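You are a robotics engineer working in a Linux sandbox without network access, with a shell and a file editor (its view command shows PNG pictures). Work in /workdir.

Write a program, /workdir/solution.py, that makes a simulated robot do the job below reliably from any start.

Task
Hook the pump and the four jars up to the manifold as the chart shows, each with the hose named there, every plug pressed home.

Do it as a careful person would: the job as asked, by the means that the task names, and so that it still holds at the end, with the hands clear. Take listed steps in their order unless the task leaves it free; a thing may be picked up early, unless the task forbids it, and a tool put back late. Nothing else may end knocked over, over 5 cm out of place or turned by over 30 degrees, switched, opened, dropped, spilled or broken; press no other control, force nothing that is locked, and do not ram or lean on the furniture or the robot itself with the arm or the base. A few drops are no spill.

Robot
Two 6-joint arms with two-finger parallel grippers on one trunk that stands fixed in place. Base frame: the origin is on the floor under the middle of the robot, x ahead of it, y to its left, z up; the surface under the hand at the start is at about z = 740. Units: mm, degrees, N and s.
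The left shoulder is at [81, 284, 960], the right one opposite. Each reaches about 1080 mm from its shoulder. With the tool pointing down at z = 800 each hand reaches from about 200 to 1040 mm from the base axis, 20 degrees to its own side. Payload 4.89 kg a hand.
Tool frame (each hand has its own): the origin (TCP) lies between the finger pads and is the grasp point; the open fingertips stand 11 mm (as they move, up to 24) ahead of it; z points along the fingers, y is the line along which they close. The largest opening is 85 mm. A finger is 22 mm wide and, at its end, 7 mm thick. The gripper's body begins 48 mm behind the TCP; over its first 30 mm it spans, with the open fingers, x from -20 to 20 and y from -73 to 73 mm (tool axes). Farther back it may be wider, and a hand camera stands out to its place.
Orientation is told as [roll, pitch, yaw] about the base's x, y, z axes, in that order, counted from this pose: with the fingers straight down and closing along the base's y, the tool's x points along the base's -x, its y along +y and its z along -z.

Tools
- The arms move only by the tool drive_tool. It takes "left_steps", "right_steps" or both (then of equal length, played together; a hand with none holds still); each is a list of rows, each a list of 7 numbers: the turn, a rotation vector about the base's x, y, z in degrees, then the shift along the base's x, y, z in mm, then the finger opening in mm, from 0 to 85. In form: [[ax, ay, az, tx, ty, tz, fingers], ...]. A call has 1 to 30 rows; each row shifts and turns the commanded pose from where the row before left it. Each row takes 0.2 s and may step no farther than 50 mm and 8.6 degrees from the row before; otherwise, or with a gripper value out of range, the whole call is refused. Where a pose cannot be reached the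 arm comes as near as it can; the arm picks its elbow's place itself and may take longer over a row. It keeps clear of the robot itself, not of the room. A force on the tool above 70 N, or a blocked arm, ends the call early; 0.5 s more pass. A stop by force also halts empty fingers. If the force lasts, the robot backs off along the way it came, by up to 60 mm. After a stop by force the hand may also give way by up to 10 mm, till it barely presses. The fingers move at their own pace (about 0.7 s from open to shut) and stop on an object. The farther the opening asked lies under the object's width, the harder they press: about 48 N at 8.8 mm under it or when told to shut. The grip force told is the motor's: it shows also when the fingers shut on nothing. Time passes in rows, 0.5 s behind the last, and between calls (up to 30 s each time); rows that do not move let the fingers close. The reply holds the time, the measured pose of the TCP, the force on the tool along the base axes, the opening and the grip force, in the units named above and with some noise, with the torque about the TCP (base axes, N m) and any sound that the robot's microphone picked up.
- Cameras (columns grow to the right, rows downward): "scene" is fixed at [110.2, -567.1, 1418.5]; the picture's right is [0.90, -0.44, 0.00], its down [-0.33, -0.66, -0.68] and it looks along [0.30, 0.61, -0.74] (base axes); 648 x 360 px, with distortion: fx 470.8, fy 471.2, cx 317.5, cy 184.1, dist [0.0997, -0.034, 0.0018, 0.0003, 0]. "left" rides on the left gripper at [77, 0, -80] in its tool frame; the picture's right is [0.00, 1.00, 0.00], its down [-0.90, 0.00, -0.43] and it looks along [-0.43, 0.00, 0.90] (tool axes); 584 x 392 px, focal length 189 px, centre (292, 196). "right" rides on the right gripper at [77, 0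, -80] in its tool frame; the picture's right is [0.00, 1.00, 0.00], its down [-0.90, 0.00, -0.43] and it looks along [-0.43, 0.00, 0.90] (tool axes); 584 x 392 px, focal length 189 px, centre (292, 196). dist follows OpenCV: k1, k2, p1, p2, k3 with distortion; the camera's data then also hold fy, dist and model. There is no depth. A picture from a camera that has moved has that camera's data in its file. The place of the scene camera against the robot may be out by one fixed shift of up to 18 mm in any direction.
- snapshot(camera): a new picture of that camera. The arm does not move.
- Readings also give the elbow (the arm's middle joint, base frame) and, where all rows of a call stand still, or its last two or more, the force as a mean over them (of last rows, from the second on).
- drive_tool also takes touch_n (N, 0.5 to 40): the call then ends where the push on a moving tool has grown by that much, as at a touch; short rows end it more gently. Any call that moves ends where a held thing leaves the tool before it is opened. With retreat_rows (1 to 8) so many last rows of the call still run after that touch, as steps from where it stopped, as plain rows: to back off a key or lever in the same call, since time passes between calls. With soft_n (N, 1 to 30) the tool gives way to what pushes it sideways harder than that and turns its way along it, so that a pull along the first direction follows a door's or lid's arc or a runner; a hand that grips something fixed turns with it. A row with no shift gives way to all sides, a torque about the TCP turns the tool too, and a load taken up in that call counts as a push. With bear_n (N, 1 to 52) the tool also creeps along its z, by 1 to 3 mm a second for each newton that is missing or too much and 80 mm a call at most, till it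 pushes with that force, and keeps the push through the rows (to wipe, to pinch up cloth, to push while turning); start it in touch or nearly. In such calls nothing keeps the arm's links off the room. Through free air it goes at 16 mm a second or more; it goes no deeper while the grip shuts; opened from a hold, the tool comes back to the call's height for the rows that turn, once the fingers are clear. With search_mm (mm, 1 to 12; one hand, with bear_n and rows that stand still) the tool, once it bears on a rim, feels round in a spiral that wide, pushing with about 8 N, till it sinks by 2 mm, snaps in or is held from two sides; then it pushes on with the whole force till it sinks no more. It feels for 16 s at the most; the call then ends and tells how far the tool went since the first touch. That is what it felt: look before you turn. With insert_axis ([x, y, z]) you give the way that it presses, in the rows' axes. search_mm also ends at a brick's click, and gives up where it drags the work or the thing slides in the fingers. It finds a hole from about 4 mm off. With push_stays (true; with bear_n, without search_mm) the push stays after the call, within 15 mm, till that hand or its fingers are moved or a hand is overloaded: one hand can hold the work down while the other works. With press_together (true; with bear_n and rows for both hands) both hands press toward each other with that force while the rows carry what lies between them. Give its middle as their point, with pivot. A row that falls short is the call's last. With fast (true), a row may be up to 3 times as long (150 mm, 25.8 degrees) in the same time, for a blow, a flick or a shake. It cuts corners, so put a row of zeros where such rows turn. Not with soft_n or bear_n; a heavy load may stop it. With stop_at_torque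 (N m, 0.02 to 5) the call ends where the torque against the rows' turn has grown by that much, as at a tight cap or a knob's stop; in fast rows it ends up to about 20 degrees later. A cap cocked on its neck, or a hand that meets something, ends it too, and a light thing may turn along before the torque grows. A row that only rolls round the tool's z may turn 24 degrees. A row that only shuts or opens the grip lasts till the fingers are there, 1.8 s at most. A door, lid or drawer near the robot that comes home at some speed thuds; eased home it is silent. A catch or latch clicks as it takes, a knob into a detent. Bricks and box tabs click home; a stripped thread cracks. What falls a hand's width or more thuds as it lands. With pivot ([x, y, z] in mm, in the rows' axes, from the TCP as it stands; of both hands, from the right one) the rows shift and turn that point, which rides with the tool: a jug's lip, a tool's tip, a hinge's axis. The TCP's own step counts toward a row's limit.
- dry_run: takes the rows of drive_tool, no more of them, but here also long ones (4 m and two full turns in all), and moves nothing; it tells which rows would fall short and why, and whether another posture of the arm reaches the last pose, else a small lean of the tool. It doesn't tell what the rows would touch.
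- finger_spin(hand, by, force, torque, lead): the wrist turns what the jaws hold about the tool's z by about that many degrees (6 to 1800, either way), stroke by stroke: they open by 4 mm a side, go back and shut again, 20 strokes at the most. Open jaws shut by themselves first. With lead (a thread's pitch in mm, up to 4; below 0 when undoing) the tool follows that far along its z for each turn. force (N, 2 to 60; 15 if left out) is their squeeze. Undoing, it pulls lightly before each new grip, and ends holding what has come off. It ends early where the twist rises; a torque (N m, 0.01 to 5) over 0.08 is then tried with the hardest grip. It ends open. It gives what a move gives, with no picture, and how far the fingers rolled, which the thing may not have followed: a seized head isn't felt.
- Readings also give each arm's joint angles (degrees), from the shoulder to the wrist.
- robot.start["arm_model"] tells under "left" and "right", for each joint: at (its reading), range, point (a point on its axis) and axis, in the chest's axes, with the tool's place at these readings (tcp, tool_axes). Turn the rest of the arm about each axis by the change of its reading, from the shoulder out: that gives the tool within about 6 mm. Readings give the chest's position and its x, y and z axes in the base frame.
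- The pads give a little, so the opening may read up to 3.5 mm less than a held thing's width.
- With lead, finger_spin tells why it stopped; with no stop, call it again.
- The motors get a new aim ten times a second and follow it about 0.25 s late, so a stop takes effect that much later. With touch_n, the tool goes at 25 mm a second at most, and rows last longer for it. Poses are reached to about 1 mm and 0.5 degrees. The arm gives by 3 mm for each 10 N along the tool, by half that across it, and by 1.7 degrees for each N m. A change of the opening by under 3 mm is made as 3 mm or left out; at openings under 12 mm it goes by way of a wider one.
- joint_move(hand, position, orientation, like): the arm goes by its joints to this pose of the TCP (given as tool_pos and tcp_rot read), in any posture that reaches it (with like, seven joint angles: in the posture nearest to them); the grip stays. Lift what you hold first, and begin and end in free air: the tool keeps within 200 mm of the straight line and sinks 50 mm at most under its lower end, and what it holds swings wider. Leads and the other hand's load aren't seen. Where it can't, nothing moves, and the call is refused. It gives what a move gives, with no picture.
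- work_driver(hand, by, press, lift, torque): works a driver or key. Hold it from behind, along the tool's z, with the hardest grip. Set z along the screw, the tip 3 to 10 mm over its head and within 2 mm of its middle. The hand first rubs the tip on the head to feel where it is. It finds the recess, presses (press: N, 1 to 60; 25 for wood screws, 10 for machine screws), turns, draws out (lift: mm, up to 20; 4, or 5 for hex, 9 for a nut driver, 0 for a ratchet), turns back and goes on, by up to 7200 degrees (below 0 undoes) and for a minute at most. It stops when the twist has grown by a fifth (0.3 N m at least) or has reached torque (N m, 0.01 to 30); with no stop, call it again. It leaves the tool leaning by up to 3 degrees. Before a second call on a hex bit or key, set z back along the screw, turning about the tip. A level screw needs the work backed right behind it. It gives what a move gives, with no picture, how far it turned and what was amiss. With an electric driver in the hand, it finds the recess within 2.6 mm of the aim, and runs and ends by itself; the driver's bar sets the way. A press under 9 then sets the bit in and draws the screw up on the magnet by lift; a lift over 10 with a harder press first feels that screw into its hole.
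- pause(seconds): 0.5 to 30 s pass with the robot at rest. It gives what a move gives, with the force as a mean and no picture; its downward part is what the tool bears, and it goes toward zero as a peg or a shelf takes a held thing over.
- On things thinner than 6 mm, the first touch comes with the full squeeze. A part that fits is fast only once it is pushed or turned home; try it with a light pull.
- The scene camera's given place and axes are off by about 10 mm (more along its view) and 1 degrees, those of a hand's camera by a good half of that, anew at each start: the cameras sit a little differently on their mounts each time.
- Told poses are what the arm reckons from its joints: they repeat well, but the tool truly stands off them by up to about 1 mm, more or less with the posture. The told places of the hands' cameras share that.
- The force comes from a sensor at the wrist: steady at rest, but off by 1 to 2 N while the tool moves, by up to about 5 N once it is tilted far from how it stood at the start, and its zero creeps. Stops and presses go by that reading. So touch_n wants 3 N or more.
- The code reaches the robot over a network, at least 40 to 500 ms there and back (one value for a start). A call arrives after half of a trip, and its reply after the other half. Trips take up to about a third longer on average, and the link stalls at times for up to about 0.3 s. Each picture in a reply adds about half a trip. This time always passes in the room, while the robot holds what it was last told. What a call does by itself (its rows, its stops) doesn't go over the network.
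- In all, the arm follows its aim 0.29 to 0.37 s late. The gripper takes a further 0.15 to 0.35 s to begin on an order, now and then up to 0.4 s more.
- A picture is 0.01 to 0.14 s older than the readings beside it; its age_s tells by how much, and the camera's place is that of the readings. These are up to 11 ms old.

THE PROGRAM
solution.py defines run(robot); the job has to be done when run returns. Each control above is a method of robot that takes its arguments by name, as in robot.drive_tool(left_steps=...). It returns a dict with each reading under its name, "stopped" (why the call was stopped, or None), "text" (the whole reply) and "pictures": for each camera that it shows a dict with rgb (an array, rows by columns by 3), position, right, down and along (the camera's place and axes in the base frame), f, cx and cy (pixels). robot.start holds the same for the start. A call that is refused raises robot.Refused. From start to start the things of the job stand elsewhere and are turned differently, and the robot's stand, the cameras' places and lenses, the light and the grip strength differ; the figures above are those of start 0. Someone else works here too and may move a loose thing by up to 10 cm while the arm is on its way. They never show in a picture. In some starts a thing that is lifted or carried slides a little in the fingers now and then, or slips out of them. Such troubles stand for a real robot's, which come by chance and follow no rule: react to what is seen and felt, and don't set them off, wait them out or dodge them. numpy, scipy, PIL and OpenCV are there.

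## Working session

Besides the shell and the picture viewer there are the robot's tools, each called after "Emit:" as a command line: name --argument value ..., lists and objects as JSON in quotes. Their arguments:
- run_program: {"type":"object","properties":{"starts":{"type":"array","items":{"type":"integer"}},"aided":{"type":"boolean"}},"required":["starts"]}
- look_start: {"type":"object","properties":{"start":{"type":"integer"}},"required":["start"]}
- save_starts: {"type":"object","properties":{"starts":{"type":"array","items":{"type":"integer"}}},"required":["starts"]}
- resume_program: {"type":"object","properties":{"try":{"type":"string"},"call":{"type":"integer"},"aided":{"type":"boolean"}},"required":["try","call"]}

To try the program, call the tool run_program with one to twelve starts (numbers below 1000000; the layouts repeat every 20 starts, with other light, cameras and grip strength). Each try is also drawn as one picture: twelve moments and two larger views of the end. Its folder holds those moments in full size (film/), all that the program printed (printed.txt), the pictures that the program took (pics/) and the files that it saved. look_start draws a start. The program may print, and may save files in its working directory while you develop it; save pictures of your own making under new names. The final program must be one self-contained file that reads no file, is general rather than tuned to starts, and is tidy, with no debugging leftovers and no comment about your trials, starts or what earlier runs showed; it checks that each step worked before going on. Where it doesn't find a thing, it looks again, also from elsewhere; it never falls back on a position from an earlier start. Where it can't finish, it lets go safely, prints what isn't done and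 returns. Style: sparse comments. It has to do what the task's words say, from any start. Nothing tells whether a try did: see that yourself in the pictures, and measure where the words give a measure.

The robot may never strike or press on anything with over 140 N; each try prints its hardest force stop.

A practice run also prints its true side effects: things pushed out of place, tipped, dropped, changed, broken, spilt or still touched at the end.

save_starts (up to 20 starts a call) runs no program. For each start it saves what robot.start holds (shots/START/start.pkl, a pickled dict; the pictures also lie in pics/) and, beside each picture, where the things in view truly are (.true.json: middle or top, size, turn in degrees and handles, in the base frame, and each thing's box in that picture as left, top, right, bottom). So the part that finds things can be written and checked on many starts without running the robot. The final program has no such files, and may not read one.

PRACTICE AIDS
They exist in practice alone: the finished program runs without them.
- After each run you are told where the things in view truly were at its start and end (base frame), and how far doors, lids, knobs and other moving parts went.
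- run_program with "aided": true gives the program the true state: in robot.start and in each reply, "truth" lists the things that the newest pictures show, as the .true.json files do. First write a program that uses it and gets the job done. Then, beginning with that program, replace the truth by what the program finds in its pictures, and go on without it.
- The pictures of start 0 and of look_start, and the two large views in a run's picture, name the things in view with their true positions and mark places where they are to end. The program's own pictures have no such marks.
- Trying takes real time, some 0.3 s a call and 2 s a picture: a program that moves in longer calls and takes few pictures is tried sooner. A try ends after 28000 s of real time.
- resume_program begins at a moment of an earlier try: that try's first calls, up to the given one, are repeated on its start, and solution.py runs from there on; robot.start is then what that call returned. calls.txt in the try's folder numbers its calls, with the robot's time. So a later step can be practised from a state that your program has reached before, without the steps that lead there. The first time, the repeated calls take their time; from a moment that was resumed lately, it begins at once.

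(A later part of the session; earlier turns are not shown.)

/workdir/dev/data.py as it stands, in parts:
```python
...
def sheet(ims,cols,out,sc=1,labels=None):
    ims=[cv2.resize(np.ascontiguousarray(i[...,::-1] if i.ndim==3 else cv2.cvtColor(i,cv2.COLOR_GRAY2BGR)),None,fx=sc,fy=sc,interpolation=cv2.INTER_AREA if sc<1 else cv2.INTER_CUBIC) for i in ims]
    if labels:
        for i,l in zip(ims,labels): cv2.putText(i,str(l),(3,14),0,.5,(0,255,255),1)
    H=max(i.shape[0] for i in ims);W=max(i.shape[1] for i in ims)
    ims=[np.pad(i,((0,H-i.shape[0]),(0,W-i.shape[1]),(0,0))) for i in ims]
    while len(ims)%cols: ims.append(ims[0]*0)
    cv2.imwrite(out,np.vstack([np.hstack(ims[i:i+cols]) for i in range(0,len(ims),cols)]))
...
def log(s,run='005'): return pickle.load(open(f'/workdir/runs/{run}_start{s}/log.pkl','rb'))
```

View /tmp/a.png

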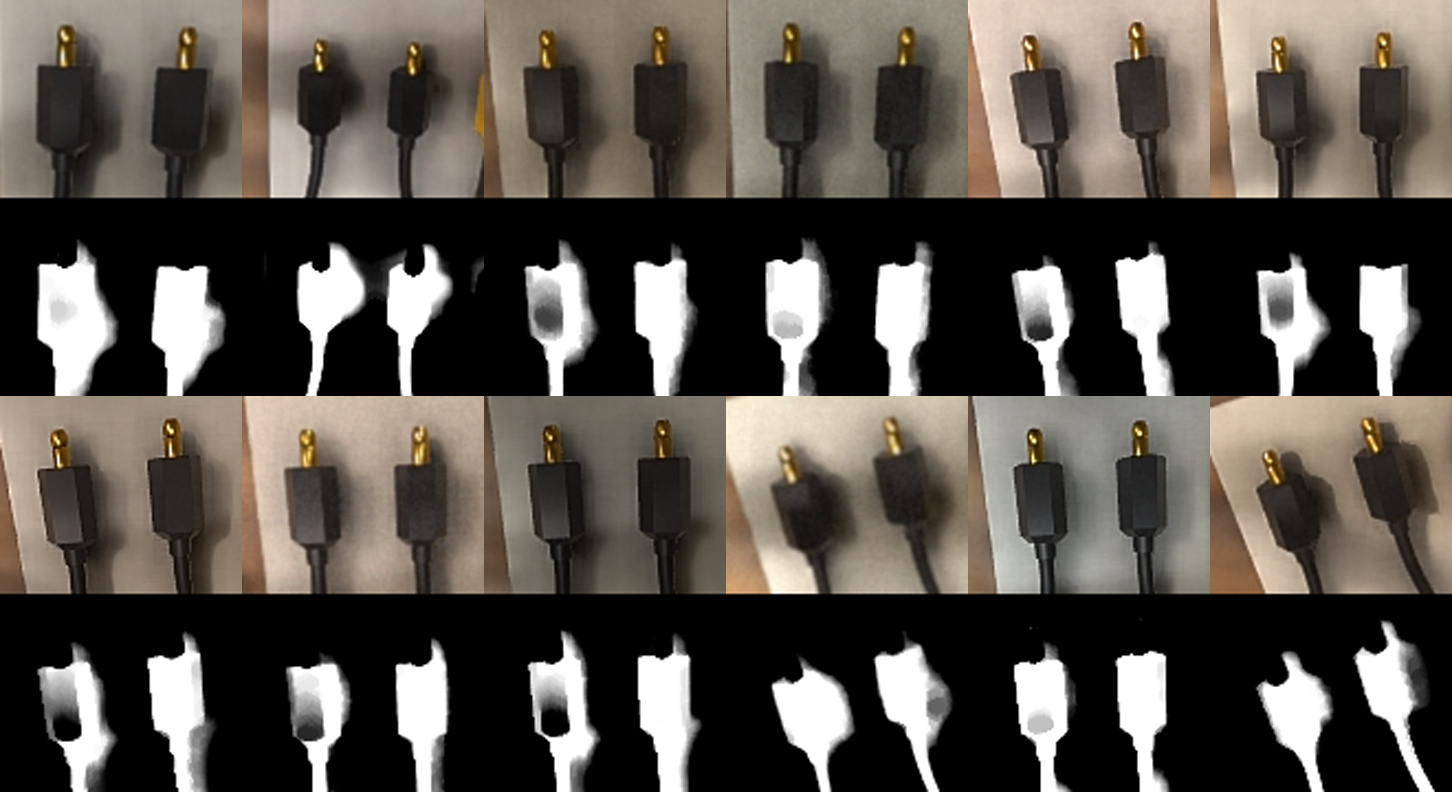

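```bash
cd /workdir/dev; wc -l *.py; cat p1_geo.py
```

```text
   41 ba0.py
   29 base.py
   29 c1.py
   12 data.py
   17 e1.py
   36 e2.py
   16 e3.py
   11 mont.py
  176 p1_geo.py
  134 p2_hand.py
  111 p3_station.py
  193 p4_plug.py
   37 t_col.py
    8 t_kin.py
   23 t_pl.py
   15 t_st.py
   16 t_st2.py
  904 total
"""Connects the pump and the four jars to the manifold with the five hoses."""
import itertools

import cv2
import numpy as np
from scipy import ndimage
from scipy.optimize import least_squares
from scipy.spatial.transform import Rotation

HANDS = ("left", "right")
UP = np.array([0.0, 0.0, 1.0])
TOOL_DOWN = np.diag([-1.0, 1.0, -1.0])
CAMERA_IN_TOOL = np.array([77.0, 0.0, -80.0])
TABLE_Z = 740.0

# The station's frame: origin on the table under its middle, x toward the jars, y to the left.
PORTS = {
    "PUMP port": (-64.0, 45.0, 44.0), "BEANS port": (-64.0, -7.0, 44.0), "PEAS port": (-64.0, -59.0, 44.0),
    "CORN port": (-64.0, -111.0, 44.0), "APPLE port": (-64.0, -163.0, 44.0), "pump": (-53.2, 140.0, 72.0),
    "corn jar": (61.1, 144.0, 156.0), "beans jar": (61.1, 48.0, 156.0),
    "apple jar": (61.1, -48.0, 156.0), "peas jar": (61.1, -144.0, 156.0),
}
JARS = [name for name in PORTS if name.endswith("jar")]
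MANIFOLD = [name for name in PORTS if name.endswith("port")]
STATION_BOXES = [((-120, -200, 0), (120, 200, 14)), ((-100, -190, 0), (-48, 72, 44)),
                 ((-102, 98, 0), (-18, 182, 72))]


def unit(v):
    v = np.asarray(v, float)
    return v / np.linalg.norm(v, axis=-1, keepdims=True)


def wrap(deg):
    return (deg + 180.0) % 360.0 - 180.0


def turn_z(deg):
    return Rotation.from_euler("z", deg, degrees=True).as_matrix()


def tool_axes(yaw, pitch):
    """Pitch above zero swings the fingers toward the camera's side."""
    angles = np.stack(np.broadcast_arrays(pitch, yaw), -1)
    return Rotation.from_euler("yz", angles, degrees=True).as_matrix() @ TOOL_DOWN


def pose_of(pos, yaw, pitch):
    return np.array([*pos, yaw, pitch], float)


def densify(way, step=20.0, turn=5.0):
    out = [np.asarray(way[0], float)]
    for a, b in zip(way[:-1], way[1:]):
        d = b - a
        n = int(np.ceil(max(np.linalg.norm(d[:3]) / step, np.linalg.norm(d[3:]) / turn, 1e-6)))
        out += [a + d * (i + 1) / n for i in range(n)]
    return np.array(out)


def box_distance(points, low, high):
    low, high = np.asarray(low, float), np.asarray(high, float)
    q = np.abs(points - (low + high) / 2) - (high - low) / 2
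    return np.linalg.norm(np.maximum(q, 0), axis=-1) + np.minimum(q.max(-1), 0)


def post_distance(points, centre, radius, top):
    side = np.linalg.norm(points[..., :2] - np.asarray(centre)[:2], axis=-1) - radius
    over = points[..., 2] - top
    return np.hypot(np.maximum(side, 0), np.maximum(over, 0)) + np.minimum(np.maximum(side, over), 0)


def segment_distance(points, a, b):
    d = b - a
    t = np.clip(((points - a) * d).sum(-1) / (d * d).sum(-1), 0, 1)
    return np.linalg.norm(points - a - t[..., None] * d, axis=-1)


class Station:
    def __init__(self, origin, yaw):
        self.origin, self.yaw = np.array(origin, float), float(yaw)
        self.shift = {name: np.zeros(3) for name in PORTS}

    def world(self, local):
        return self.origin + np.asarray(local, float) @ turn_z(self.yaw).T

    def local(self, points):
        return (np.asarray(points, float) - self.origin) @ turn_z(self.yaw)

    def port(self, name):
        return self.world(PORTS[name] + self.shift[name])

    def distance(self, points):
        """Distance to the table, the station, the jars and the room kept for the chart."""
        p = self.local(points)
        d = [p[..., 2]] + [box_distance(p, low, high) for low, high in STATION_BOXES]
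        for name in JARS:
            d += [post_distance(p, PORTS[name], 43, 144), post_distance(p, PORTS[name], 15, 156)]
        slope = (125 - p[..., 0]) * 0.93 + p[..., 2] * 0.37
        d.append(np.maximum.reduce([slope, np.abs(p[..., 1]) - 260, p[..., 2] - 320]))
        return np.minimum.reduce(d)


def gripper_spheres(opening):
    """Rows of x, y, z, radius in the tool's frame; the fingers come first."""
    half = opening / 2
    rows = []
    for s in (-1, 1):
        rows += [(x, s * (half + 3.5), z, 4) for x in (-7.5, 0, 7.5) for z in (20, 12, 4, -4)]
    for s in (-1, 1):
        rows += [(x, s * (half + 9), -16, 10) for x in (-4, 4)]
        rows += [(x, s * (half + 14), -34, 14) for x in (-6, 6)]
        rows += [(0, s * (0.3 * half + 42), -56, 18), (0, s * 42, -76, 22)]
    rows += [(0, 0, -68, 26), (0, 0, -95, 40), (0, 0, -125, 42), (48, 0, -98, 16), (79, 0, -90, 25)]
    return np.array(rows, float)


FINGER_SPHERES = 24


class Arm:
    """Closed-form link places of one arm in its elbow-up posture."""

    def __init__(self, model, chest):
        p = np.array(model["point"]) + chest
        across = unit(model["axis"][1])
        self.base = p[0]
        self.upper_offset, self.fore_offset, self.wrist_offset = ((p[i] - p[0]) @ across for i in (1, 4, 5))
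        flat = lambda v: np.linalg.norm(v - (v @ across) * across)
        self.upper, self.fore = flat(p[3] - p[1]), flat(p[4] - p[3])
        tcp = np.array(model["tcp"]) + chest
        along = np.array(model["tool_axes"]) @ UP
        self.wrist_back = abs((tcp - p[5]) @ along)
        self.wrist_link = np.linalg.norm(tcp - p[5] - ((tcp - p[5]) @ along) * along)

    def spheres(self, poses, opening):
        """Centres and radii along the hand and arm, and the margin (mm) to the arm's own limits."""
        axes = tool_axes(poses[:, 3], poses[:, 4])
        z = axes[:, :, 2]
        wrist = poses[:, :3] - self.wrist_back * z
        rel = wrist - self.base
        reach = np.hypot(rel[:, 0], rel[:, 1])
        pan = np.arctan2(rel[:, 1], rel[:, 0]) - np.arcsin(np.clip(self.wrist_offset / reach, -1, 1))
        ahead = np.stack([np.cos(pan), np.sin(pan), 0 * pan], -1)
        across = np.cross(UP, ahead)
        link = unit(np.cross(z, across))
        knee = wrist - self.wrist_link * link
        fore_end = knee + (self.fore_offset - self.wrist_offset) * across
        x, h = ((knee - self.base) * ahead).sum(-1), knee[:, 2] - self.base[2]
        span = np.hypot(x, h)
        lift = np.arctan2(h, x) + np.arccos(np.clip(
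            (self.upper ** 2 + span ** 2 - self.fore ** 2) / (2 * self.upper * span), -1, 1))
        elbow = self.base + self.upper * (np.cos(lift)[:, None] * ahead + np.sin(lift)[:, None] * UP)
        fore_start = elbow + self.fore_offset * across
        side = np.sign(self.wrist_offset) * across
        parts = [(wrist + 70 * z, 44), (wrist + 35 * z, 44), (wrist, 46), (wrist - 25 * z, 44),
                 (wrist - 50 * link, 44), (knee, 46), (knee - 20 * link, 44), (knee - 60 * side, 44),
                 (fore_end, 46), (fore_end - 25 * side, 44)]
        parts += [(fore_end + t * (fore_start - fore_end), 42) for t in (0.15, 0.3, 0.45)]
        grip = gripper_spheres(opening)
        centres = np.concatenate([poses[:, None, :3] + np.einsum("nij,kj->nki", axes, grip[:, :3]),
                                  np.stack([c for c, _ in parts], 1)], 1)
        radii = np.concatenate([grip[:, 3], [r for _, r in parts]])

        shoulder = (self.base + self.upper_offset * across)[:, None]
        base = np.broadcast_to(self.base, shoulder.shape)
        near, size = centres[:, FINGER_SPHERES:-3], radii[FINGER_SPHERES:-3]
        own = np.minimum.reduce([
            segment_distance(near, shoulder, (elbow + self.upper_offset * across)[:, None]) - 52,
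            segment_distance(near, base, shoulder + 20 * side[:, None]) - 62,
            segment_distance(near, base + 20 * UP, base - 160 * UP) - 62]) - size
        roll = np.degrees(np.arctan2(-(axes[:, :, 1] * link).sum(-1),
                                     (axes[:, :, 1] * np.cross(link, z)).sum(-1)))
        margin = np.minimum.reduce([own.min(1) - 30, self.upper + self.fore - 4 - span, span - 125,
                                    reach - abs(self.wrist_offset) - 25, 2 * (168 - np.abs(roll))])
        return centres, radii, margin
```

```bash
cd /workdir/dev; cat p2_hand.py; cat p3_station.py
```

```text
class Trouble(Exception):
    pass


class View:
    """A hand camera's picture; `fix` is the camera's error on its mount (shift in mm, turn in degrees)."""

    def __init__(self, picture, pose, opening, fix):
        self.rgb = np.asarray(picture["rgb"])
        self.pose, self.opening = pose, opening
        self.f = float(picture["f"])
        self.centre = np.array([picture["cx"], picture["cy"]], float) - 0.5
        self.told_axes = np.array([picture["right"], picture["down"], picture["along"]], float)
        self.told_eye = np.array(picture["position"], float)
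        self.correct(fix)

    def correct(self, fix):
        self.eye = self.told_eye + fix[:3] @ self.told_axes
        self.axes = Rotation.from_rotvec(fix[3:], degrees=True).as_matrix() @ self.told_axes

    def depth(self, points):
        return (points - self.eye) @ self.axes[2]

    def project(self, points):
        q = (points - self.eye) @ self.axes.T
        return self.centre + self.f * q[..., :2] / np.maximum(q[..., 2:], 1e-3)

    def rays(self, pixels):
        q = (np.asarray(pixels, float) - self.centre) / self.f
        return unit(np.concatenate([q, np.ones_like(q[..., :1])], -1) @ self.axes)

    def on_level(self, pixel, z):
        ray = self.rays(pixel)
        return self.eye + ray * (z - self.eye[2]) / ray[2]

    def sample(self, image, points, outside=0.0):
        uv = self.project(points).astype(np.float32)
        flat = uv.reshape(-1, 2)
        flat = np.pad(flat, ((0, -len(flat) % 1024), (0, 0))).reshape(-1, 1024, 2)
        got = cv2.remap(image, flat, None, cv2.INTER_LINEAR, borderValue=[outside] * 3)
        return got.reshape(-1, *image.shape[2:])[:uv.size // 2].reshape(uv.shape[:-1] + image.shape[2:])

    def free(self):
        """1 where the gripper doesn't hide the room."""
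        mask = np.ones(self.rgb.shape[:2], np.uint8)
        axes = tool_axes(*self.pose[3:])
        half = self.opening / 2
        tip = 25.0 - 12.0 * (self.opening / 85) ** 2
        parts = [[(x, y, z) for x in (-38, 38) for y in (-45, 45) for z in (-48, -80) if x < 0 or z < -50]
                 + [(22, -45, -46), (22, 45, -46)]]
        for s in (-1, 1):
            parts.append([(x, s * (half + y), z) for x in (-12, 12) for y in (-0.5, 9) for z in (tip, tip - 40)])
            parts.append([(x, s * (half + y), tip - 36) for x in (-15, 15) for y in (-3, 22)]
                         + [(x, s * y, -68) for x in (-21, 21) for y in (4, 68 + 0.2 * half)])
        for corners in parts:
            uv = self.project(self.pose[:3] + np.array(corners, float) @ axes.T)
            cv2.fillConvexPoly(mask, cv2.convexHull(np.round(uv).astype(np.int32)), 0)
        return mask.astype(np.float32)


class Hand:
    def __init__(self, robot, name):
        self.robot, self.name = robot, name
        self.arm = Arm(robot.start["arm_model"][name], np.array(robot.start["chest position"], float))
        self.reply = robot.start
        self.opening = min(85.0, self.read("opening"))
        self.fix = np.zeros(6)

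    def read(self, what):
        return self.reply[f"{self.name}_{what}"]

    def axes(self):
        return Rotation.from_euler("xyz", self.read("tcp_rot"), degrees=True).as_matrix() @ TOOL_DOWN

    def unwind(self, pose):
        """The same pose with its yaw in the range of the last joint."""
        rel = pose[:2] - self.arm.base[:2]
        middle = np.degrees(np.arctan2(rel[1], rel[0])) - 15 * np.sign(self.arm.wrist_offset)
        return pose_of(pose[:3], middle + wrap(pose[3] - middle), pose[4])

    def pose(self):
        _, pitch, yaw = self.read("tcp_rot")
        return self.unwind(pose_of(self.read("tool_pos"), yaw, pitch))

    def drive(self, rows, **options):
        rows = [[float(v) for v in row] for row in rows]
        self.reply = self.robot.drive_tool(**{f"{self.name}_steps": rows}, **options)
        return self.reply["stopped"]

    def rows_along(self, way, step, turn):
        poses = densify([self.pose()] + list(way), step, turn)
        axes = tool_axes(poses[:, 3], poses[:, 4])
        axes[0] = self.axes()
        turns = Rotation.from_matrix(axes[1:] @ axes[:-1].transpose(0, 2, 1)).as_rotvec(degrees=True)
        return [[*t, *s, self.opening] for t, s in zip(turns, np.diff(poses[:, :3], axis=0))]

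    def follow(self, way, step=40.0, turn=7.0, **options):
        """Drives through the poses; tells why it was stopped, if it was."""
        rows = self.rows_along(way, step, turn)
        for i in range(0, len(rows), 30):
            stopped = self.drive(rows[i:i + 30], **options)
            if stopped:
                return stopped
        return None

    def can_follow(self, way):
        for step, turn in ((60, 12), (120, 24), (250, 45)):
            rows = self.rows_along(way, step, turn)
            if len(rows) <= 30:
                break
        try:
            reply = self.robot.dry_run(**{f"{self.name}_steps": [[float(v) for v in row] for row in rows]})
        except self.robot.Refused:
            return False
        return not any("fall short" in key for key in reply)

    def set_fingers(self, opening):
        self.opening = opening
        self.drive([[0, 0, 0, 0, 0, 0, opening]])

    def look(self):
        picture = self.robot.snapshot(camera=self.name)["pictures"][self.name]
        return View(picture, self.pose(), self.read("opening"), self.fix)

    def room(self, way, station, opening=None):
        """Least clearances along a way: of the fingers, of the rest of the arm, and to the arm's limits."""
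        centres, radii, margin = self.arm.spheres(densify(way), opening or self.opening)
        gap = station.distance(centres) - radii
        return gap[:, :FINGER_SPHERES].min(), gap[:, FINGER_SPHERES:].min(), margin.min()

    def camera_pose(self, eye, yaw, pitch):
        return self.unwind(pose_of(eye - tool_axes(yaw, pitch) @ CAMERA_IN_TOOL, yaw, pitch))


def level_grid(centre, half_x, half_y, cell):
    x, y = np.meshgrid(np.arange(-half_x, half_x + cell / 2, cell), np.arange(-half_y, half_y + cell / 2, cell),
                       indexing="ij")
    return np.asarray(centre, float) + np.stack([x, y, 0 * x], -1)


def hole_response(view, grid, cell):
    """How much darker than all sides round it a hole-sized spot is, over a level grid."""
    grey = view.sample(view.rgb.astype(np.float32).max(-1), grid)
    seen = view.sample(view.free(), grid) > 0.99
    spot = cv2.GaussianBlur(grey, (0, 0), 1.2 / cell)
    sides = [ndimage.shift(spot, 7.5 / cell * np.array([np.cos(a), np.sin(a)]), order=0, mode="nearest")
             for a in np.arange(8) * np.pi / 4]
    around = np.min(sides, 0)
    seen = ndimage.minimum_filter(seen, int(14 / cell) | 1, mode="nearest")
    return np.maximum(around - spot, 0) / (around + 25) * seen, grey


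def find_hole(view, point, within):
    """The pixel of the hole that lies within so many mm of the point, or None."""
    cell = 0.5
    grid = level_grid(point, within + 9, within + 9, cell)
    response, grey = hole_response(view, grid, cell)
    response *= np.linalg.norm(grid - point, axis=-1) <= within
    best = np.unravel_index(response.argmax(), response.shape)
    if response[best] < 0.15:
        return None
    middle = grid[best]
    for _ in range(3):
        away = np.linalg.norm(grid - middle, axis=-1)
        ground = np.median(grey[(away > 5.5) & (away < 8)])
        dark = (ground - grey) / max(ground - grey[away < 3].min(), 1)
        weight = np.clip(dark - 0.3, 0, 0.4) * (away < 5.5)
        if weight.sum() == 0:
            return None
        middle = (grid * weight[..., None]).sum((0, 1)) / weight.sum()
    return view.project(middle)


def spot_station(view):
    """A rough place of the station from one picture, and how well it fits (0 to 1)."""
    cell = 2.0
    middle = np.array([520.0, view.eye[1], TABLE_Z])
    maps = {}
    for group in (JARS, MANIFOLD):
        grid = level_grid(middle + PORTS[group[0]][2] * UP, 380, 520, cell)
        response = np.minimum(hole_response(view, grid, cell)[0] / 0.15, 1)
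        rgb = cv2.blur(view.sample(view.rgb.astype(np.float32), grid), (9, 9))
        pale = np.clip((rgb.min(-1) / (rgb.max(-1) + 20) - 0.5) / 0.15, 0, 1)
        both = pale * (0.4 + 0.6 * cv2.GaussianBlur(ndimage.maximum_filter(response, 5), (0, 0), 1))
        maps.update({name: both * (1.0 if group is JARS else 0.5) for name in group})
    r, g, b = np.moveaxis(view.sample(view.rgb.astype(np.float32), grid + (72 - 44) * UP) + 5, -1, 0)
    maps["pump"] = cv2.blur(((r > 1.6 * g) & (b > 0.85 * g)).astype(np.float32), (25, 25))
    best = (0.0, None)
    for yaw in np.arange(-45, 45.1, 1.5):
        total = 0
        for name, image in maps.items():
            dx, dy, _ = turn_z(yaw) @ PORTS[name] / cell
            total = total + cv2.warpAffine(image, np.array([[1, 0, -dy], [0, 1, -dx]]), image.shape[::-1])
        at = np.unravel_index(total.argmax(), total.shape)
        if total[at] / 7.5 > best[0]:
            best = (total[at] / 7.5, Station([*grid[at][:2], TABLE_Z], yaw))
    return best[::-1]


def sight_holes(view, station, names, slack):
    """Pixels of the named holes; with slack, the pattern may lie that many mm off as a whole."""
    shift = np.zeros(3)
    if slack:
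        total = 0
        for name in names:
            grid = level_grid(station.port(name), slack + 9, slack + 9, 1.0)
            response = np.minimum(hole_response(view, grid, 1.0)[0], 0.35)
            total = total + cv2.GaussianBlur(ndimage.maximum_filter(response, 9), (0, 0), 2)
        total = total[9:-9, 9:-9]
        shift[:2] = np.array(np.unravel_index(total.argmax(), total.shape)) - slack
    found = {name: find_hole(view, station.port(name) + shift, 8 if slack else 3) for name in names}
    return {name: pixel for name, pixel in found.items() if pixel is not None}


def survey(views, rough, names, fix=None):
    """Fits the station's place, and the camera's error unless given, to the holes in the views."""
    def build(x):
        station = Station(x[6:9], x[9])
        station.shift.update({name: np.append(x[10 + 2 * i:12 + 2 * i], 0) for i, name in enumerate(JARS)})
        for view in views:
            view.correct(x[:6])
        return station

    def misses(x):
        station = build(x)
        off = [(view.project(station.port(name)) - pixel) / 0.3 for view, name, pixel in sightings]
        return np.concatenate(off + [(x - prior) / spread])

    prior = np.concatenate([np.zeros(6) if fix is None else fix, rough.origin, [rough.yaw], np.zeros(8)])
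    spread = np.array([12.0] * 3 + [1.5] * 3 + [60, 60, 3, 15] + [0.01] * 8)
    if fix is not None:
        spread[:6] *= 1e-3
    x = prior.copy()
    for slack in (36, 16, 8, 0):
        station = build(x)
        sightings = [(view, name, pixel) for view in views
                     for name, pixel in sight_holes(view, station, names, slack).items()]
        if not slack:
            spread[10:] = 1.0
        for loss, scale in (("soft_l1", 3.0), ("cauchy", 2.0)):
            x = least_squares(misses, x, loss=loss, f_scale=scale, x_scale=spread).x
    off = np.linalg.norm(misses(x)[:2 * len(sightings)].reshape(-1, 2), axis=1) * 0.3
    return build(x), x[:6], [s for s, e in zip(sightings, off) if e < 0.8]
```

```bash
cd /workdir/dev; cat p4_plug.py; cat c1.py; cat data.py; cat t_pl.py; cat mont.py
```

```text
BODY_HALF, BODY_RADIUS, TIP_AHEAD, HOSE_RADIUS = 14.0, 8.9, 26.0, 3.3


class Plug:
    """The middle of a plug's body and the direction of its barb."""

    def __init__(self, centre, axis, quality=1.0):
        self.centre, self.axis, self.quality = np.array(centre, float), unit(axis), quality

    def at(self, ahead):
        return self.centre + np.multiply.outer(ahead, self.axis)

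    def into(self, pose):
        axes = tool_axes(*pose[3:])
        return Plug((self.centre - pose[:3]) @ axes, self.axis @ axes, self.quality)

    def out_of(self, pose):
        axes = tool_axes(*pose[3:])
        return Plug(pose[:3] + axes @ self.centre, axes @ self.axis, self.quality)

    def heading(self):
        """Yaw of a hand that comes from the hose's side, and how far the barb points down."""
        return np.degrees([np.arctan2(-self.axis[1], -self.axis[0]), np.arcsin(-self.axis[2])])


def ramp(x, zero, one):
    return np.clip((x - zero) / (one - zero), 0, 1)


def colour_mask(view, colour):
    """0 to 1 for each pixel; reds and yellows are judged against the hue of the wood."""
    hsv = cv2.cvtColor(cv2.GaussianBlur(view.rgb.astype(np.float32) / 255, (0, 0), 0.5), cv2.COLOR_RGB2HSV)
    hue, sat, val = (hsv[..., 0] + 60) % 360 - 60, hsv[..., 1], hsv[..., 2]
    woody = (sat > 0.3) & (val > 0.2) & (hue > 15) & (hue < 35)
    wood = np.median(hue[woody]) if woody.sum() > 3000 else 26.0
    lit = ramp(val, 0.05, 0.09)
    if colour == "red":
        return ramp(hue, wood - 9, wood - 16) * ramp(hue, -9, -3) * ramp(sat, 0.25, 0.45) * lit
    if colour == "yellow":
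        return ramp(hue, wood + 6, wood + 11) * ramp(hue, 75, 62) * ramp(sat, 0.4, 0.6) * lit
    if colour == "green":
        return ramp(hue, 70, 100) * ramp(hue, 175, 155) * ramp(sat, 0.12, 0.32) * lit
    if colour == "blue":
        return ramp(hue, 180, 200) * ramp(hue, 260, 240) * ramp(sat, 0.1, 0.35) * lit
    around = cv2.blur(cv2.morphologyEx(val, cv2.MORPH_CLOSE, np.ones((51, 51), np.uint8)), (15, 15))
    grey = ramp(sat * val / (val + 0.06), 0.36, 0.24)
    mask = ramp(val / (around + 0.02), 0.5, 0.3) * grey
    return cv2.morphologyEx(mask, cv2.MORPH_CLOSE, cv2.getStructuringElement(cv2.MORPH_ELLIPSE, (7, 7)))


class Sight:
    """One colour in one view."""

    def __init__(self, view, colour, free=None):
        self.view = view
        self.free = view.free() if free is None else free
        self.mask = (colour_mask(view, colour) * self.free).astype(np.float32)
        self.sums = cv2.integral(self.mask).astype(np.float32)

    def box_mean(self, uv, half):
        high = np.array(self.mask.shape[::-1])
        (x0, y0), (x1, y1) = (np.clip(np.round(uv + 0.5 + s * half[:, None]), 0, high).astype(int).T
                              for s in (-1, 1))
        s = self.sums
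        return (s[y1, x1] - s[y0, x1] - s[y1, x0] + s[y0, x0]) / np.maximum((x1 - x0) * (y1 - y0), 1)

    def lump(self, points):
        """How much a plug-sized lump of the colour shows at each point; NaN where it isn't in view."""
        uv = self.view.project(points)
        scale = self.view.f / np.maximum(self.view.depth(points), 40)
        score = self.box_mean(uv, 7 * scale) - np.maximum(self.box_mean(uv, 26 * scale) - 0.25, 0)
        return np.where(self.view.sample(self.free, points) > 0.5, score, np.nan)

    def outside(self, pixels, plug, back, front, radius):
        """Signed pixel distance to the outline of a cylinder on the plug's axis."""
        side = unit(np.cross(plug.axis, plug.centre - self.view.eye))
        t = np.arange(16)[:, None] * np.pi / 8
        ring = radius * (np.cos(t) * side + np.sin(t) * np.cross(plug.axis, side))
        uv = self.view.project(np.concatenate([plug.at(back) + ring, plug.at(front) + ring]))
        edge = uv[0] - uv[8]
        t = np.arctan2(edge[1], edge[0]) + np.arange(24) * np.pi / 12
        normals = np.array([np.cos(t), np.sin(t)])
        return (pixels @ normals - (uv @ normals).max(0)).max(1)

    def drawn(self, pixels, plug, swell):
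        away = np.minimum(self.outside(pixels, plug, -BODY_HALF, BODY_HALF, BODY_RADIUS),
                          self.outside(pixels, plug, -BODY_HALF - 16, -BODY_HALF, HOSE_RADIUS))
        return 0.5 - 0.5 * np.tanh((away - swell) / 1.2)

    def patch(self, plug, rim):
        """The pixels on and round a plug, less its barb and what the gripper hides, with their mask."""
        middle = self.view.project(plug.centre)
        scale = self.view.f / max(self.view.depth(plug.centre), 60)
        low = np.maximum(middle - 48 * scale, 0).astype(int)
        high = np.minimum(middle + 48 * scale, self.mask.shape[::-1]).astype(int)
        pixels = np.mgrid[low[0]:max(high[0], low[0]), low[1]:max(high[1], low[1])].reshape(2, -1).T
        body = self.outside(pixels, plug, -BODY_HALF, BODY_HALF, BODY_RADIUS)
        keep = np.minimum(body, self.outside(pixels, plug, -BODY_HALF - 10, 0, HOSE_RADIUS)) < rim * scale
        keep &= self.outside(pixels, plug, BODY_HALF, TIP_AHEAD + 1, 4.2) > 0
        pixels = pixels[keep & (self.free[pixels[:, 1], pixels[:, 0]] > 0)]
        return pixels.astype(float), self.mask[pixels[:, 1], pixels[:, 0]]

    def overlap(self, plug, swell):
        pixels, seen = self.patch(plug, 4)
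        drawn = self.drawn(pixels, plug, swell)
        scale = self.view.f / max(self.view.depth(plug.centre), 60)
        if drawn.sum() < 130 * scale ** 2:
            return np.nan
        return np.minimum(drawn, seen).sum() / np.maximum(drawn, seen).sum()

    def hose_behind(self, plug):
        side = unit(np.cross(plug.axis, plug.centre - self.view.eye))
        back = np.arange(20.0, 46.0, 2.0)
        fan = plug.at(-back)[:, None] + np.outer(back - 16, np.linspace(-0.45, 0.45, 9))[..., None] * side
        return self.view.sample(self.mask, fan).max(1).mean()


def fit_plug(sights, plug, moves=None, rims=(7, 4)):
    """Refines a plug's place; `moves` holds the allowed changes as rows of shift (mm) and axis."""
    swell = 0.3
    for rim in rims:
        across = np.linalg.svd(plug.axis[None])[2][1:]
        basis = moves if moves is not None else np.block([[np.eye(3), np.zeros((3, 3))],
                                                          [np.zeros((2, 3)), across / 20]])
        patches = [sight.patch(plug, rim) for sight in sights]

        def moved(x, start=plug):
            return Plug(start.centre + x[1:] @ basis[:, :3], start.axis + x[1:] @ basis[:, 3:])

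        def misses(x):
            trial = moved(x)
            off = [s.drawn(pixels, trial, x[0]) - seen for s, (pixels, seen) in zip(sights, patches)]
            return np.concatenate(off + [[4 * (x[0] - 0.3)], 0.1 * x[1:]])

        x = np.append(swell, np.zeros(len(basis)))
        for _ in range(10):
            now = misses(x)
            slope = np.array([misses(x + 0.2 * e) - misses(x - 0.2 * e) for e in np.eye(len(x))]).T / 0.4
            step = -np.linalg.lstsq(slope, now, rcond=None)[0]
            x += min((step * k for k in (0.5, 1, 2, 4)), key=lambda d: np.square(misses(x + d)).sum())
            if np.abs(step).max() < 0.05:
                break
        plug, swell = moved(x), x[0]
    overlaps = np.array([sight.overlap(plug, min(swell, 1.0)) for sight in sights])
    overlaps = overlaps[~np.isnan(overlaps)]
    plug.quality = np.sort(overlaps)[-2:].mean() if len(overlaps) >= min(2, len(sights)) else 0.0
    return plug


def likely_axis(sights, centre):
    axes = np.array([tool_axes(yaw, dip)[:, 0] for dip in range(-60, 61, 30) for yaw in range(0, 360, 15)]
                    + [UP, -UP])
    ahead, aside, weight = np.array(
        [(a, s, 1.0) for a in (-10, -5, 5, 10) for s in (-6, 0, 6)]
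        + [(a, s, -0.7) for a in (-9, 0, 9) for s in (-13, 13)]
        + [(a, s, -0.7) for a in (-19, 18) for s in (-8, 8)]
        + [(-a, 0, 1.2) for a in (17, 21, 25, 30, 35)] + [(a, 0, -0.7) for a in (30, 35)]).T
    score = -1.5 * np.abs(axes[:, 2])
    for sight in sights:
        side = unit(np.cross(axes, centre - sight.view.eye) + 1e-6)
        points = centre + axes[:, None] * ahead[:, None] + side[:, None] * aside[:, None]
        score += sight.view.sample(sight.mask, points) @ weight
    return axes[score.argmax()]


def find_plugs(sights, station, low, high, most=5):
    """Plugs of the sights' colour within a box of the base frame, the clearest first."""
    cell = 4.0
    points = np.stack(np.meshgrid(*(np.arange(a, b, cell) for a, b in zip(low, high)), indexing="ij"), -1)
    points = points.reshape(-1, 3)
    lumps = np.array([sight.lump(points) for sight in sights])
    ranked = -np.sort(-np.nan_to_num(lumps, nan=-1), axis=0)
    keep = ranked[1] > 0.4
    points, score = points[keep], np.nanmean(lumps[:, keep], axis=0) + ranked[1, keep]
    gap = station.distance(points)
    points, score = points[gap > 3], (score - gap / 400)[gap > 3]
    plugs = []
    while len(points) and most:
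        most -= 1
        centre = points[score.argmax()]
        near = (np.linalg.norm(points - centre, axis=1) < 14) & (score > score.max() - 0.25)
        centre = points[near].mean(0)
        plug = fit_plug(sights, Plug(centre, likely_axis(sights, centre)))
        turned = Plug(plug.centre, -plug.axis)
        if sum(s.hose_behind(turned) - s.hose_behind(plug) for s in sights) > 0:
            plug = fit_plug(sights, turned)
        if plug.quality > 0.55 and all(np.linalg.norm(plug.centre - p.centre) > 13 for p in plugs):
            plugs.append(plug)
        far = np.linalg.norm((points - centre) * [1, 1, 0.6], axis=1) > 18
        points, score = points[far], score[far]
    return sorted(plugs, key=lambda p: -p.quality)
import pickle
def run(robot):
    H={h:Hand(robot,h) for h in HANDS}; LOG=[]
    def shot(h,tag):
        r=robot.snapshot(camera=h.name); LOG.append(dict(tag=tag,hand=h.name,pic=r['pictures'][h.name],pose=h.pose(),op=h.read('opening'),truth=r['truth'])); return r
    def go(h,p):
        s=h.follow([p]); 
        if s: print('STOP',s)
        e=h.pose()-p
        if np.abs(e).max()>2: print('short',h.name,p.round(),e.round(1))
    L,R=H['left'],H['right']
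    park={'left':pose_of([400,700,1120],0,0),'right':pose_of([420,-420,1120],0,0)}
    go(L,park['left'])
    go(R,R.camera_pose(np.array([330,180,1200.]),0,-12)); r=shot(R,'over')
    T={x['name']:x for l in LOG for x in l['truth']}; T.update({x['name']:x for x in robot.start['truth']})
    j=[n for n in JARS if n+' with adapter' in T][0]; x=T[j+' with adapter']
    st=Station([0,0,740],x['yaw']+90); st.origin[:2]=np.array(x['centre'][:2])-st.world(PORTS[j])[:2]
    print('station',st.origin,st.yaw)
    for h,s in ((R,-1),(L,1)):
        for (ex,ey,ez),yaw,pitch in [((-70,0,340),0,-5),((-60,-110,320),60,-10),((-60,110,320),-60,-10),((-170,0,300),0,-28),((0,s*60,330),-s*90,15)]:
            p=h.camera_pose(st.world([ex,ey,ez]),st.yaw+yaw,pitch)
            m=h.room([h.pose(),p],st); print(h.name,yaw,pitch,np.round(m))
            if min(m)>0: go(h,p); shot(h,'cal')
        for (ex,ey,ez),yaw,pitch in [((-170,s*270,290),0,0),((-150,s*420,290),0,0),((-150,s*270,170),0,10),((-150,s*400,170),0,10)]:
            p=h.camera_pose(st.world([ex,ey,ez]),st.yaw+yaw,pitch)
            m=h.room([h.pose(),p],st); print(h.name,yaw,pitch,np.round(m))
            if min(m)>0: go(h,p); shot(h,'mat')
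        go(h,park[h.name])
    pickle.dump(LOG,open('log.pkl','wb'))
import sys,pickle,glob; sys.path.insert(0,'/workdir/dev')
import numpy as np,cv2
def sheet(ims,cols,out,sc=1,labels=None):
    ims=[cv2.resize(np.ascontiguousarray(i[...,::-1] if i.ndim==3 else cv2.cvtColor(i,cv2.COLOR_GRAY2BGR)),None,fx=sc,fy=sc,interpolation=cv2.INTER_AREA if sc<1 else cv2.INTER_CUBIC) for i in ims]
    if labels:
        for i,l in zip(ims,labels): cv2.putText(i,str(l),(3,14),0,.5,(0,255,255),1)
    H=max(i.shape[0] for i in ims);W=max(i.shape[1] for i in ims)
    ims=[np.pad(i,((0,H-i.shape[0]),(0,W-i.shape[1]),(0,0))) for i in ims]
    while len(ims)%cols: ims.append(ims[0]*0)
    cv2.imwrite(out,np.vstack([np.hstack(ims[i:i+cols]) for i in range(0,len(ims),cols)]))
S=[0,1,2,3,4,5,6,7,9,13,14,19]
def log(s,run='005'): return pickle.load(open(f'/workdir/runs/{run}_start{s}/log.pkl','rb'))
from data import *
import time
exec(''.join(open(f'/workdir/dev/{p}.py').read() for p in ('p1_geo','p2_hand','p3_station','p4_plug')))
FIX=pickle.load(open('/tmp/fix.pkl','rb')); ims=[]; E={}; t=time.time(); rng=np.random.default_rng(0)
for s in S:
    L=log(s)
    for h,cols in (('left',['black','yellow']),('right',['green','red'])):
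        fix,o,yaw=FIX[s,h]; st=Station(o,yaw)
        vs=[View(l['pic'],l['pose'],l['op'],fix) for l in L if l['tag']=='mat' and l['hand']==h]
        for c in cols:
            T=np.unique([t['centre'] for l in L for t in l['truth'] if t['name']==c+' hose plug'],axis=0)
            ax=unit(np.cross(T[0]-T[1],UP)); ax*=-np.sign(ax[0])
            si=[Sight(v,c) for v in vs[2:]]
            for tc in T:
                p=fit_plug(si,Plug(tc-6*ax+rng.normal(0,2.5,3),ax+rng.normal(0,.12,3)))
                E.setdefault(c,[]).append([*(p.at(6)-tc),*(p.heading()-Plug(tc,ax).heading()),p.quality])
            if c=='black':
                im=si[0].view.rgb.copy(); m=np.dstack([si[0].mask*255]*3).astype('u1'); u=si[0].view.project(T.mean(0)).astype(int)
                ims.append(np.vstack([a[u[1]-40:u[1]+50,u[0]-55:u[0]+55] for a in (im,m)]))
np.set_printoptions(suppress=True,precision=2,linewidth=150)
for c in E: print(c,np.mean(E[c],0),np.std(E[c],0),np.abs(E[c]).max(0),np.min(E[c],0)[-1])
print(time.time()-t)
sheet(ims,6,'/tmp/a.png',2.2)
import sys,cv2,numpy as np
# usage: mont.py out cols scale files...
out,cols,sc=sys.argv[1],int(sys.argv[2]),float(sys.argv[3])
ims=[]
for f in sys.argv[4:]:
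    a=cv2.imread(f); a=cv2.resize(a,None,fx=sc,fy=sc,interpolation=cv2.INTER_CUBIC if sc>1 else cv2.INTER_AREA)
    cv2.putText(a,f.split('/')[-1],(3,14),0,.5,(0,255,255),1); ims.append(a)
H=max(i.shape[0] for i in ims);W=max(i.shape[1] for i in ims)
ims=[np.pad(i,((0,H-i.shape[0]),(0,W-i.shape[1]),(0,0))) for i in ims]
while len(ims)%cols: ims.append(ims[0]*0)
cv2.imwrite(out,np.vstack([np.hstack(ims[i:i+cols]) for i in range(0,len(ims),cols)]))
```

View /workdir/start0/pics/000_scene.png

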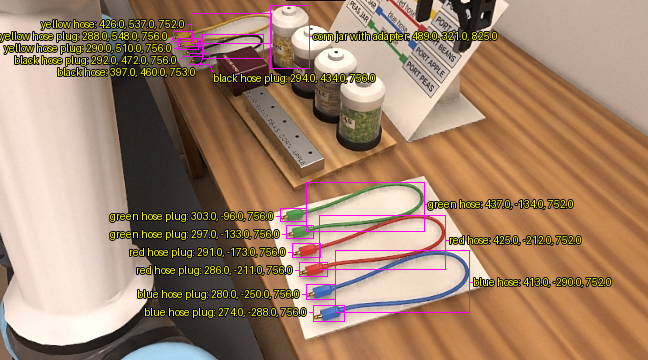

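```bash
cd /workdir/dev; ls /tmp/fix.pkl; python t_pl.py; python - <<'E'
from data import *
L=log(0)
ims=[l['pic']['rgb'] for l in L if l['tag']=='mat']
sheet(ims,3,'/tmp/b.png',1)
E
```

```text
/tmp/fix.pkl
black [ 1.21  1.29 -6.84 -0.18 13.84  0.77] [1.5  1.4  2.56 3.31 6.79 0.03] [ 3.36  5.88 10.04 12.49 21.62  0.83] 0.7024681875944963
yellow [-0.32  0.19 -1.9  -0.27  2.49  0.88] [0.43 0.58 0.82 0.56 1.58 0.01] [1.36 1.71 3.06 1.32 5.57 0.9 ] 0.8495877736258757
green [-0.04 -0.14 -0.17  0.51 -0.34  0.88] [0.59 0.57 1.16 0.73 1.38 0.01] [1.64 1.18 2.2  2.01 2.39 0.9 ] 0.8651342468372648
red [-0.02 -0.05 -1.37 -0.22  2.27  0.87] [0.47 0.44 0.97 0.58 1.55 0.01] [0.88 1.05 2.99 1.17 4.35 0.89] 0.8235043402461828
16.391576051712036
```

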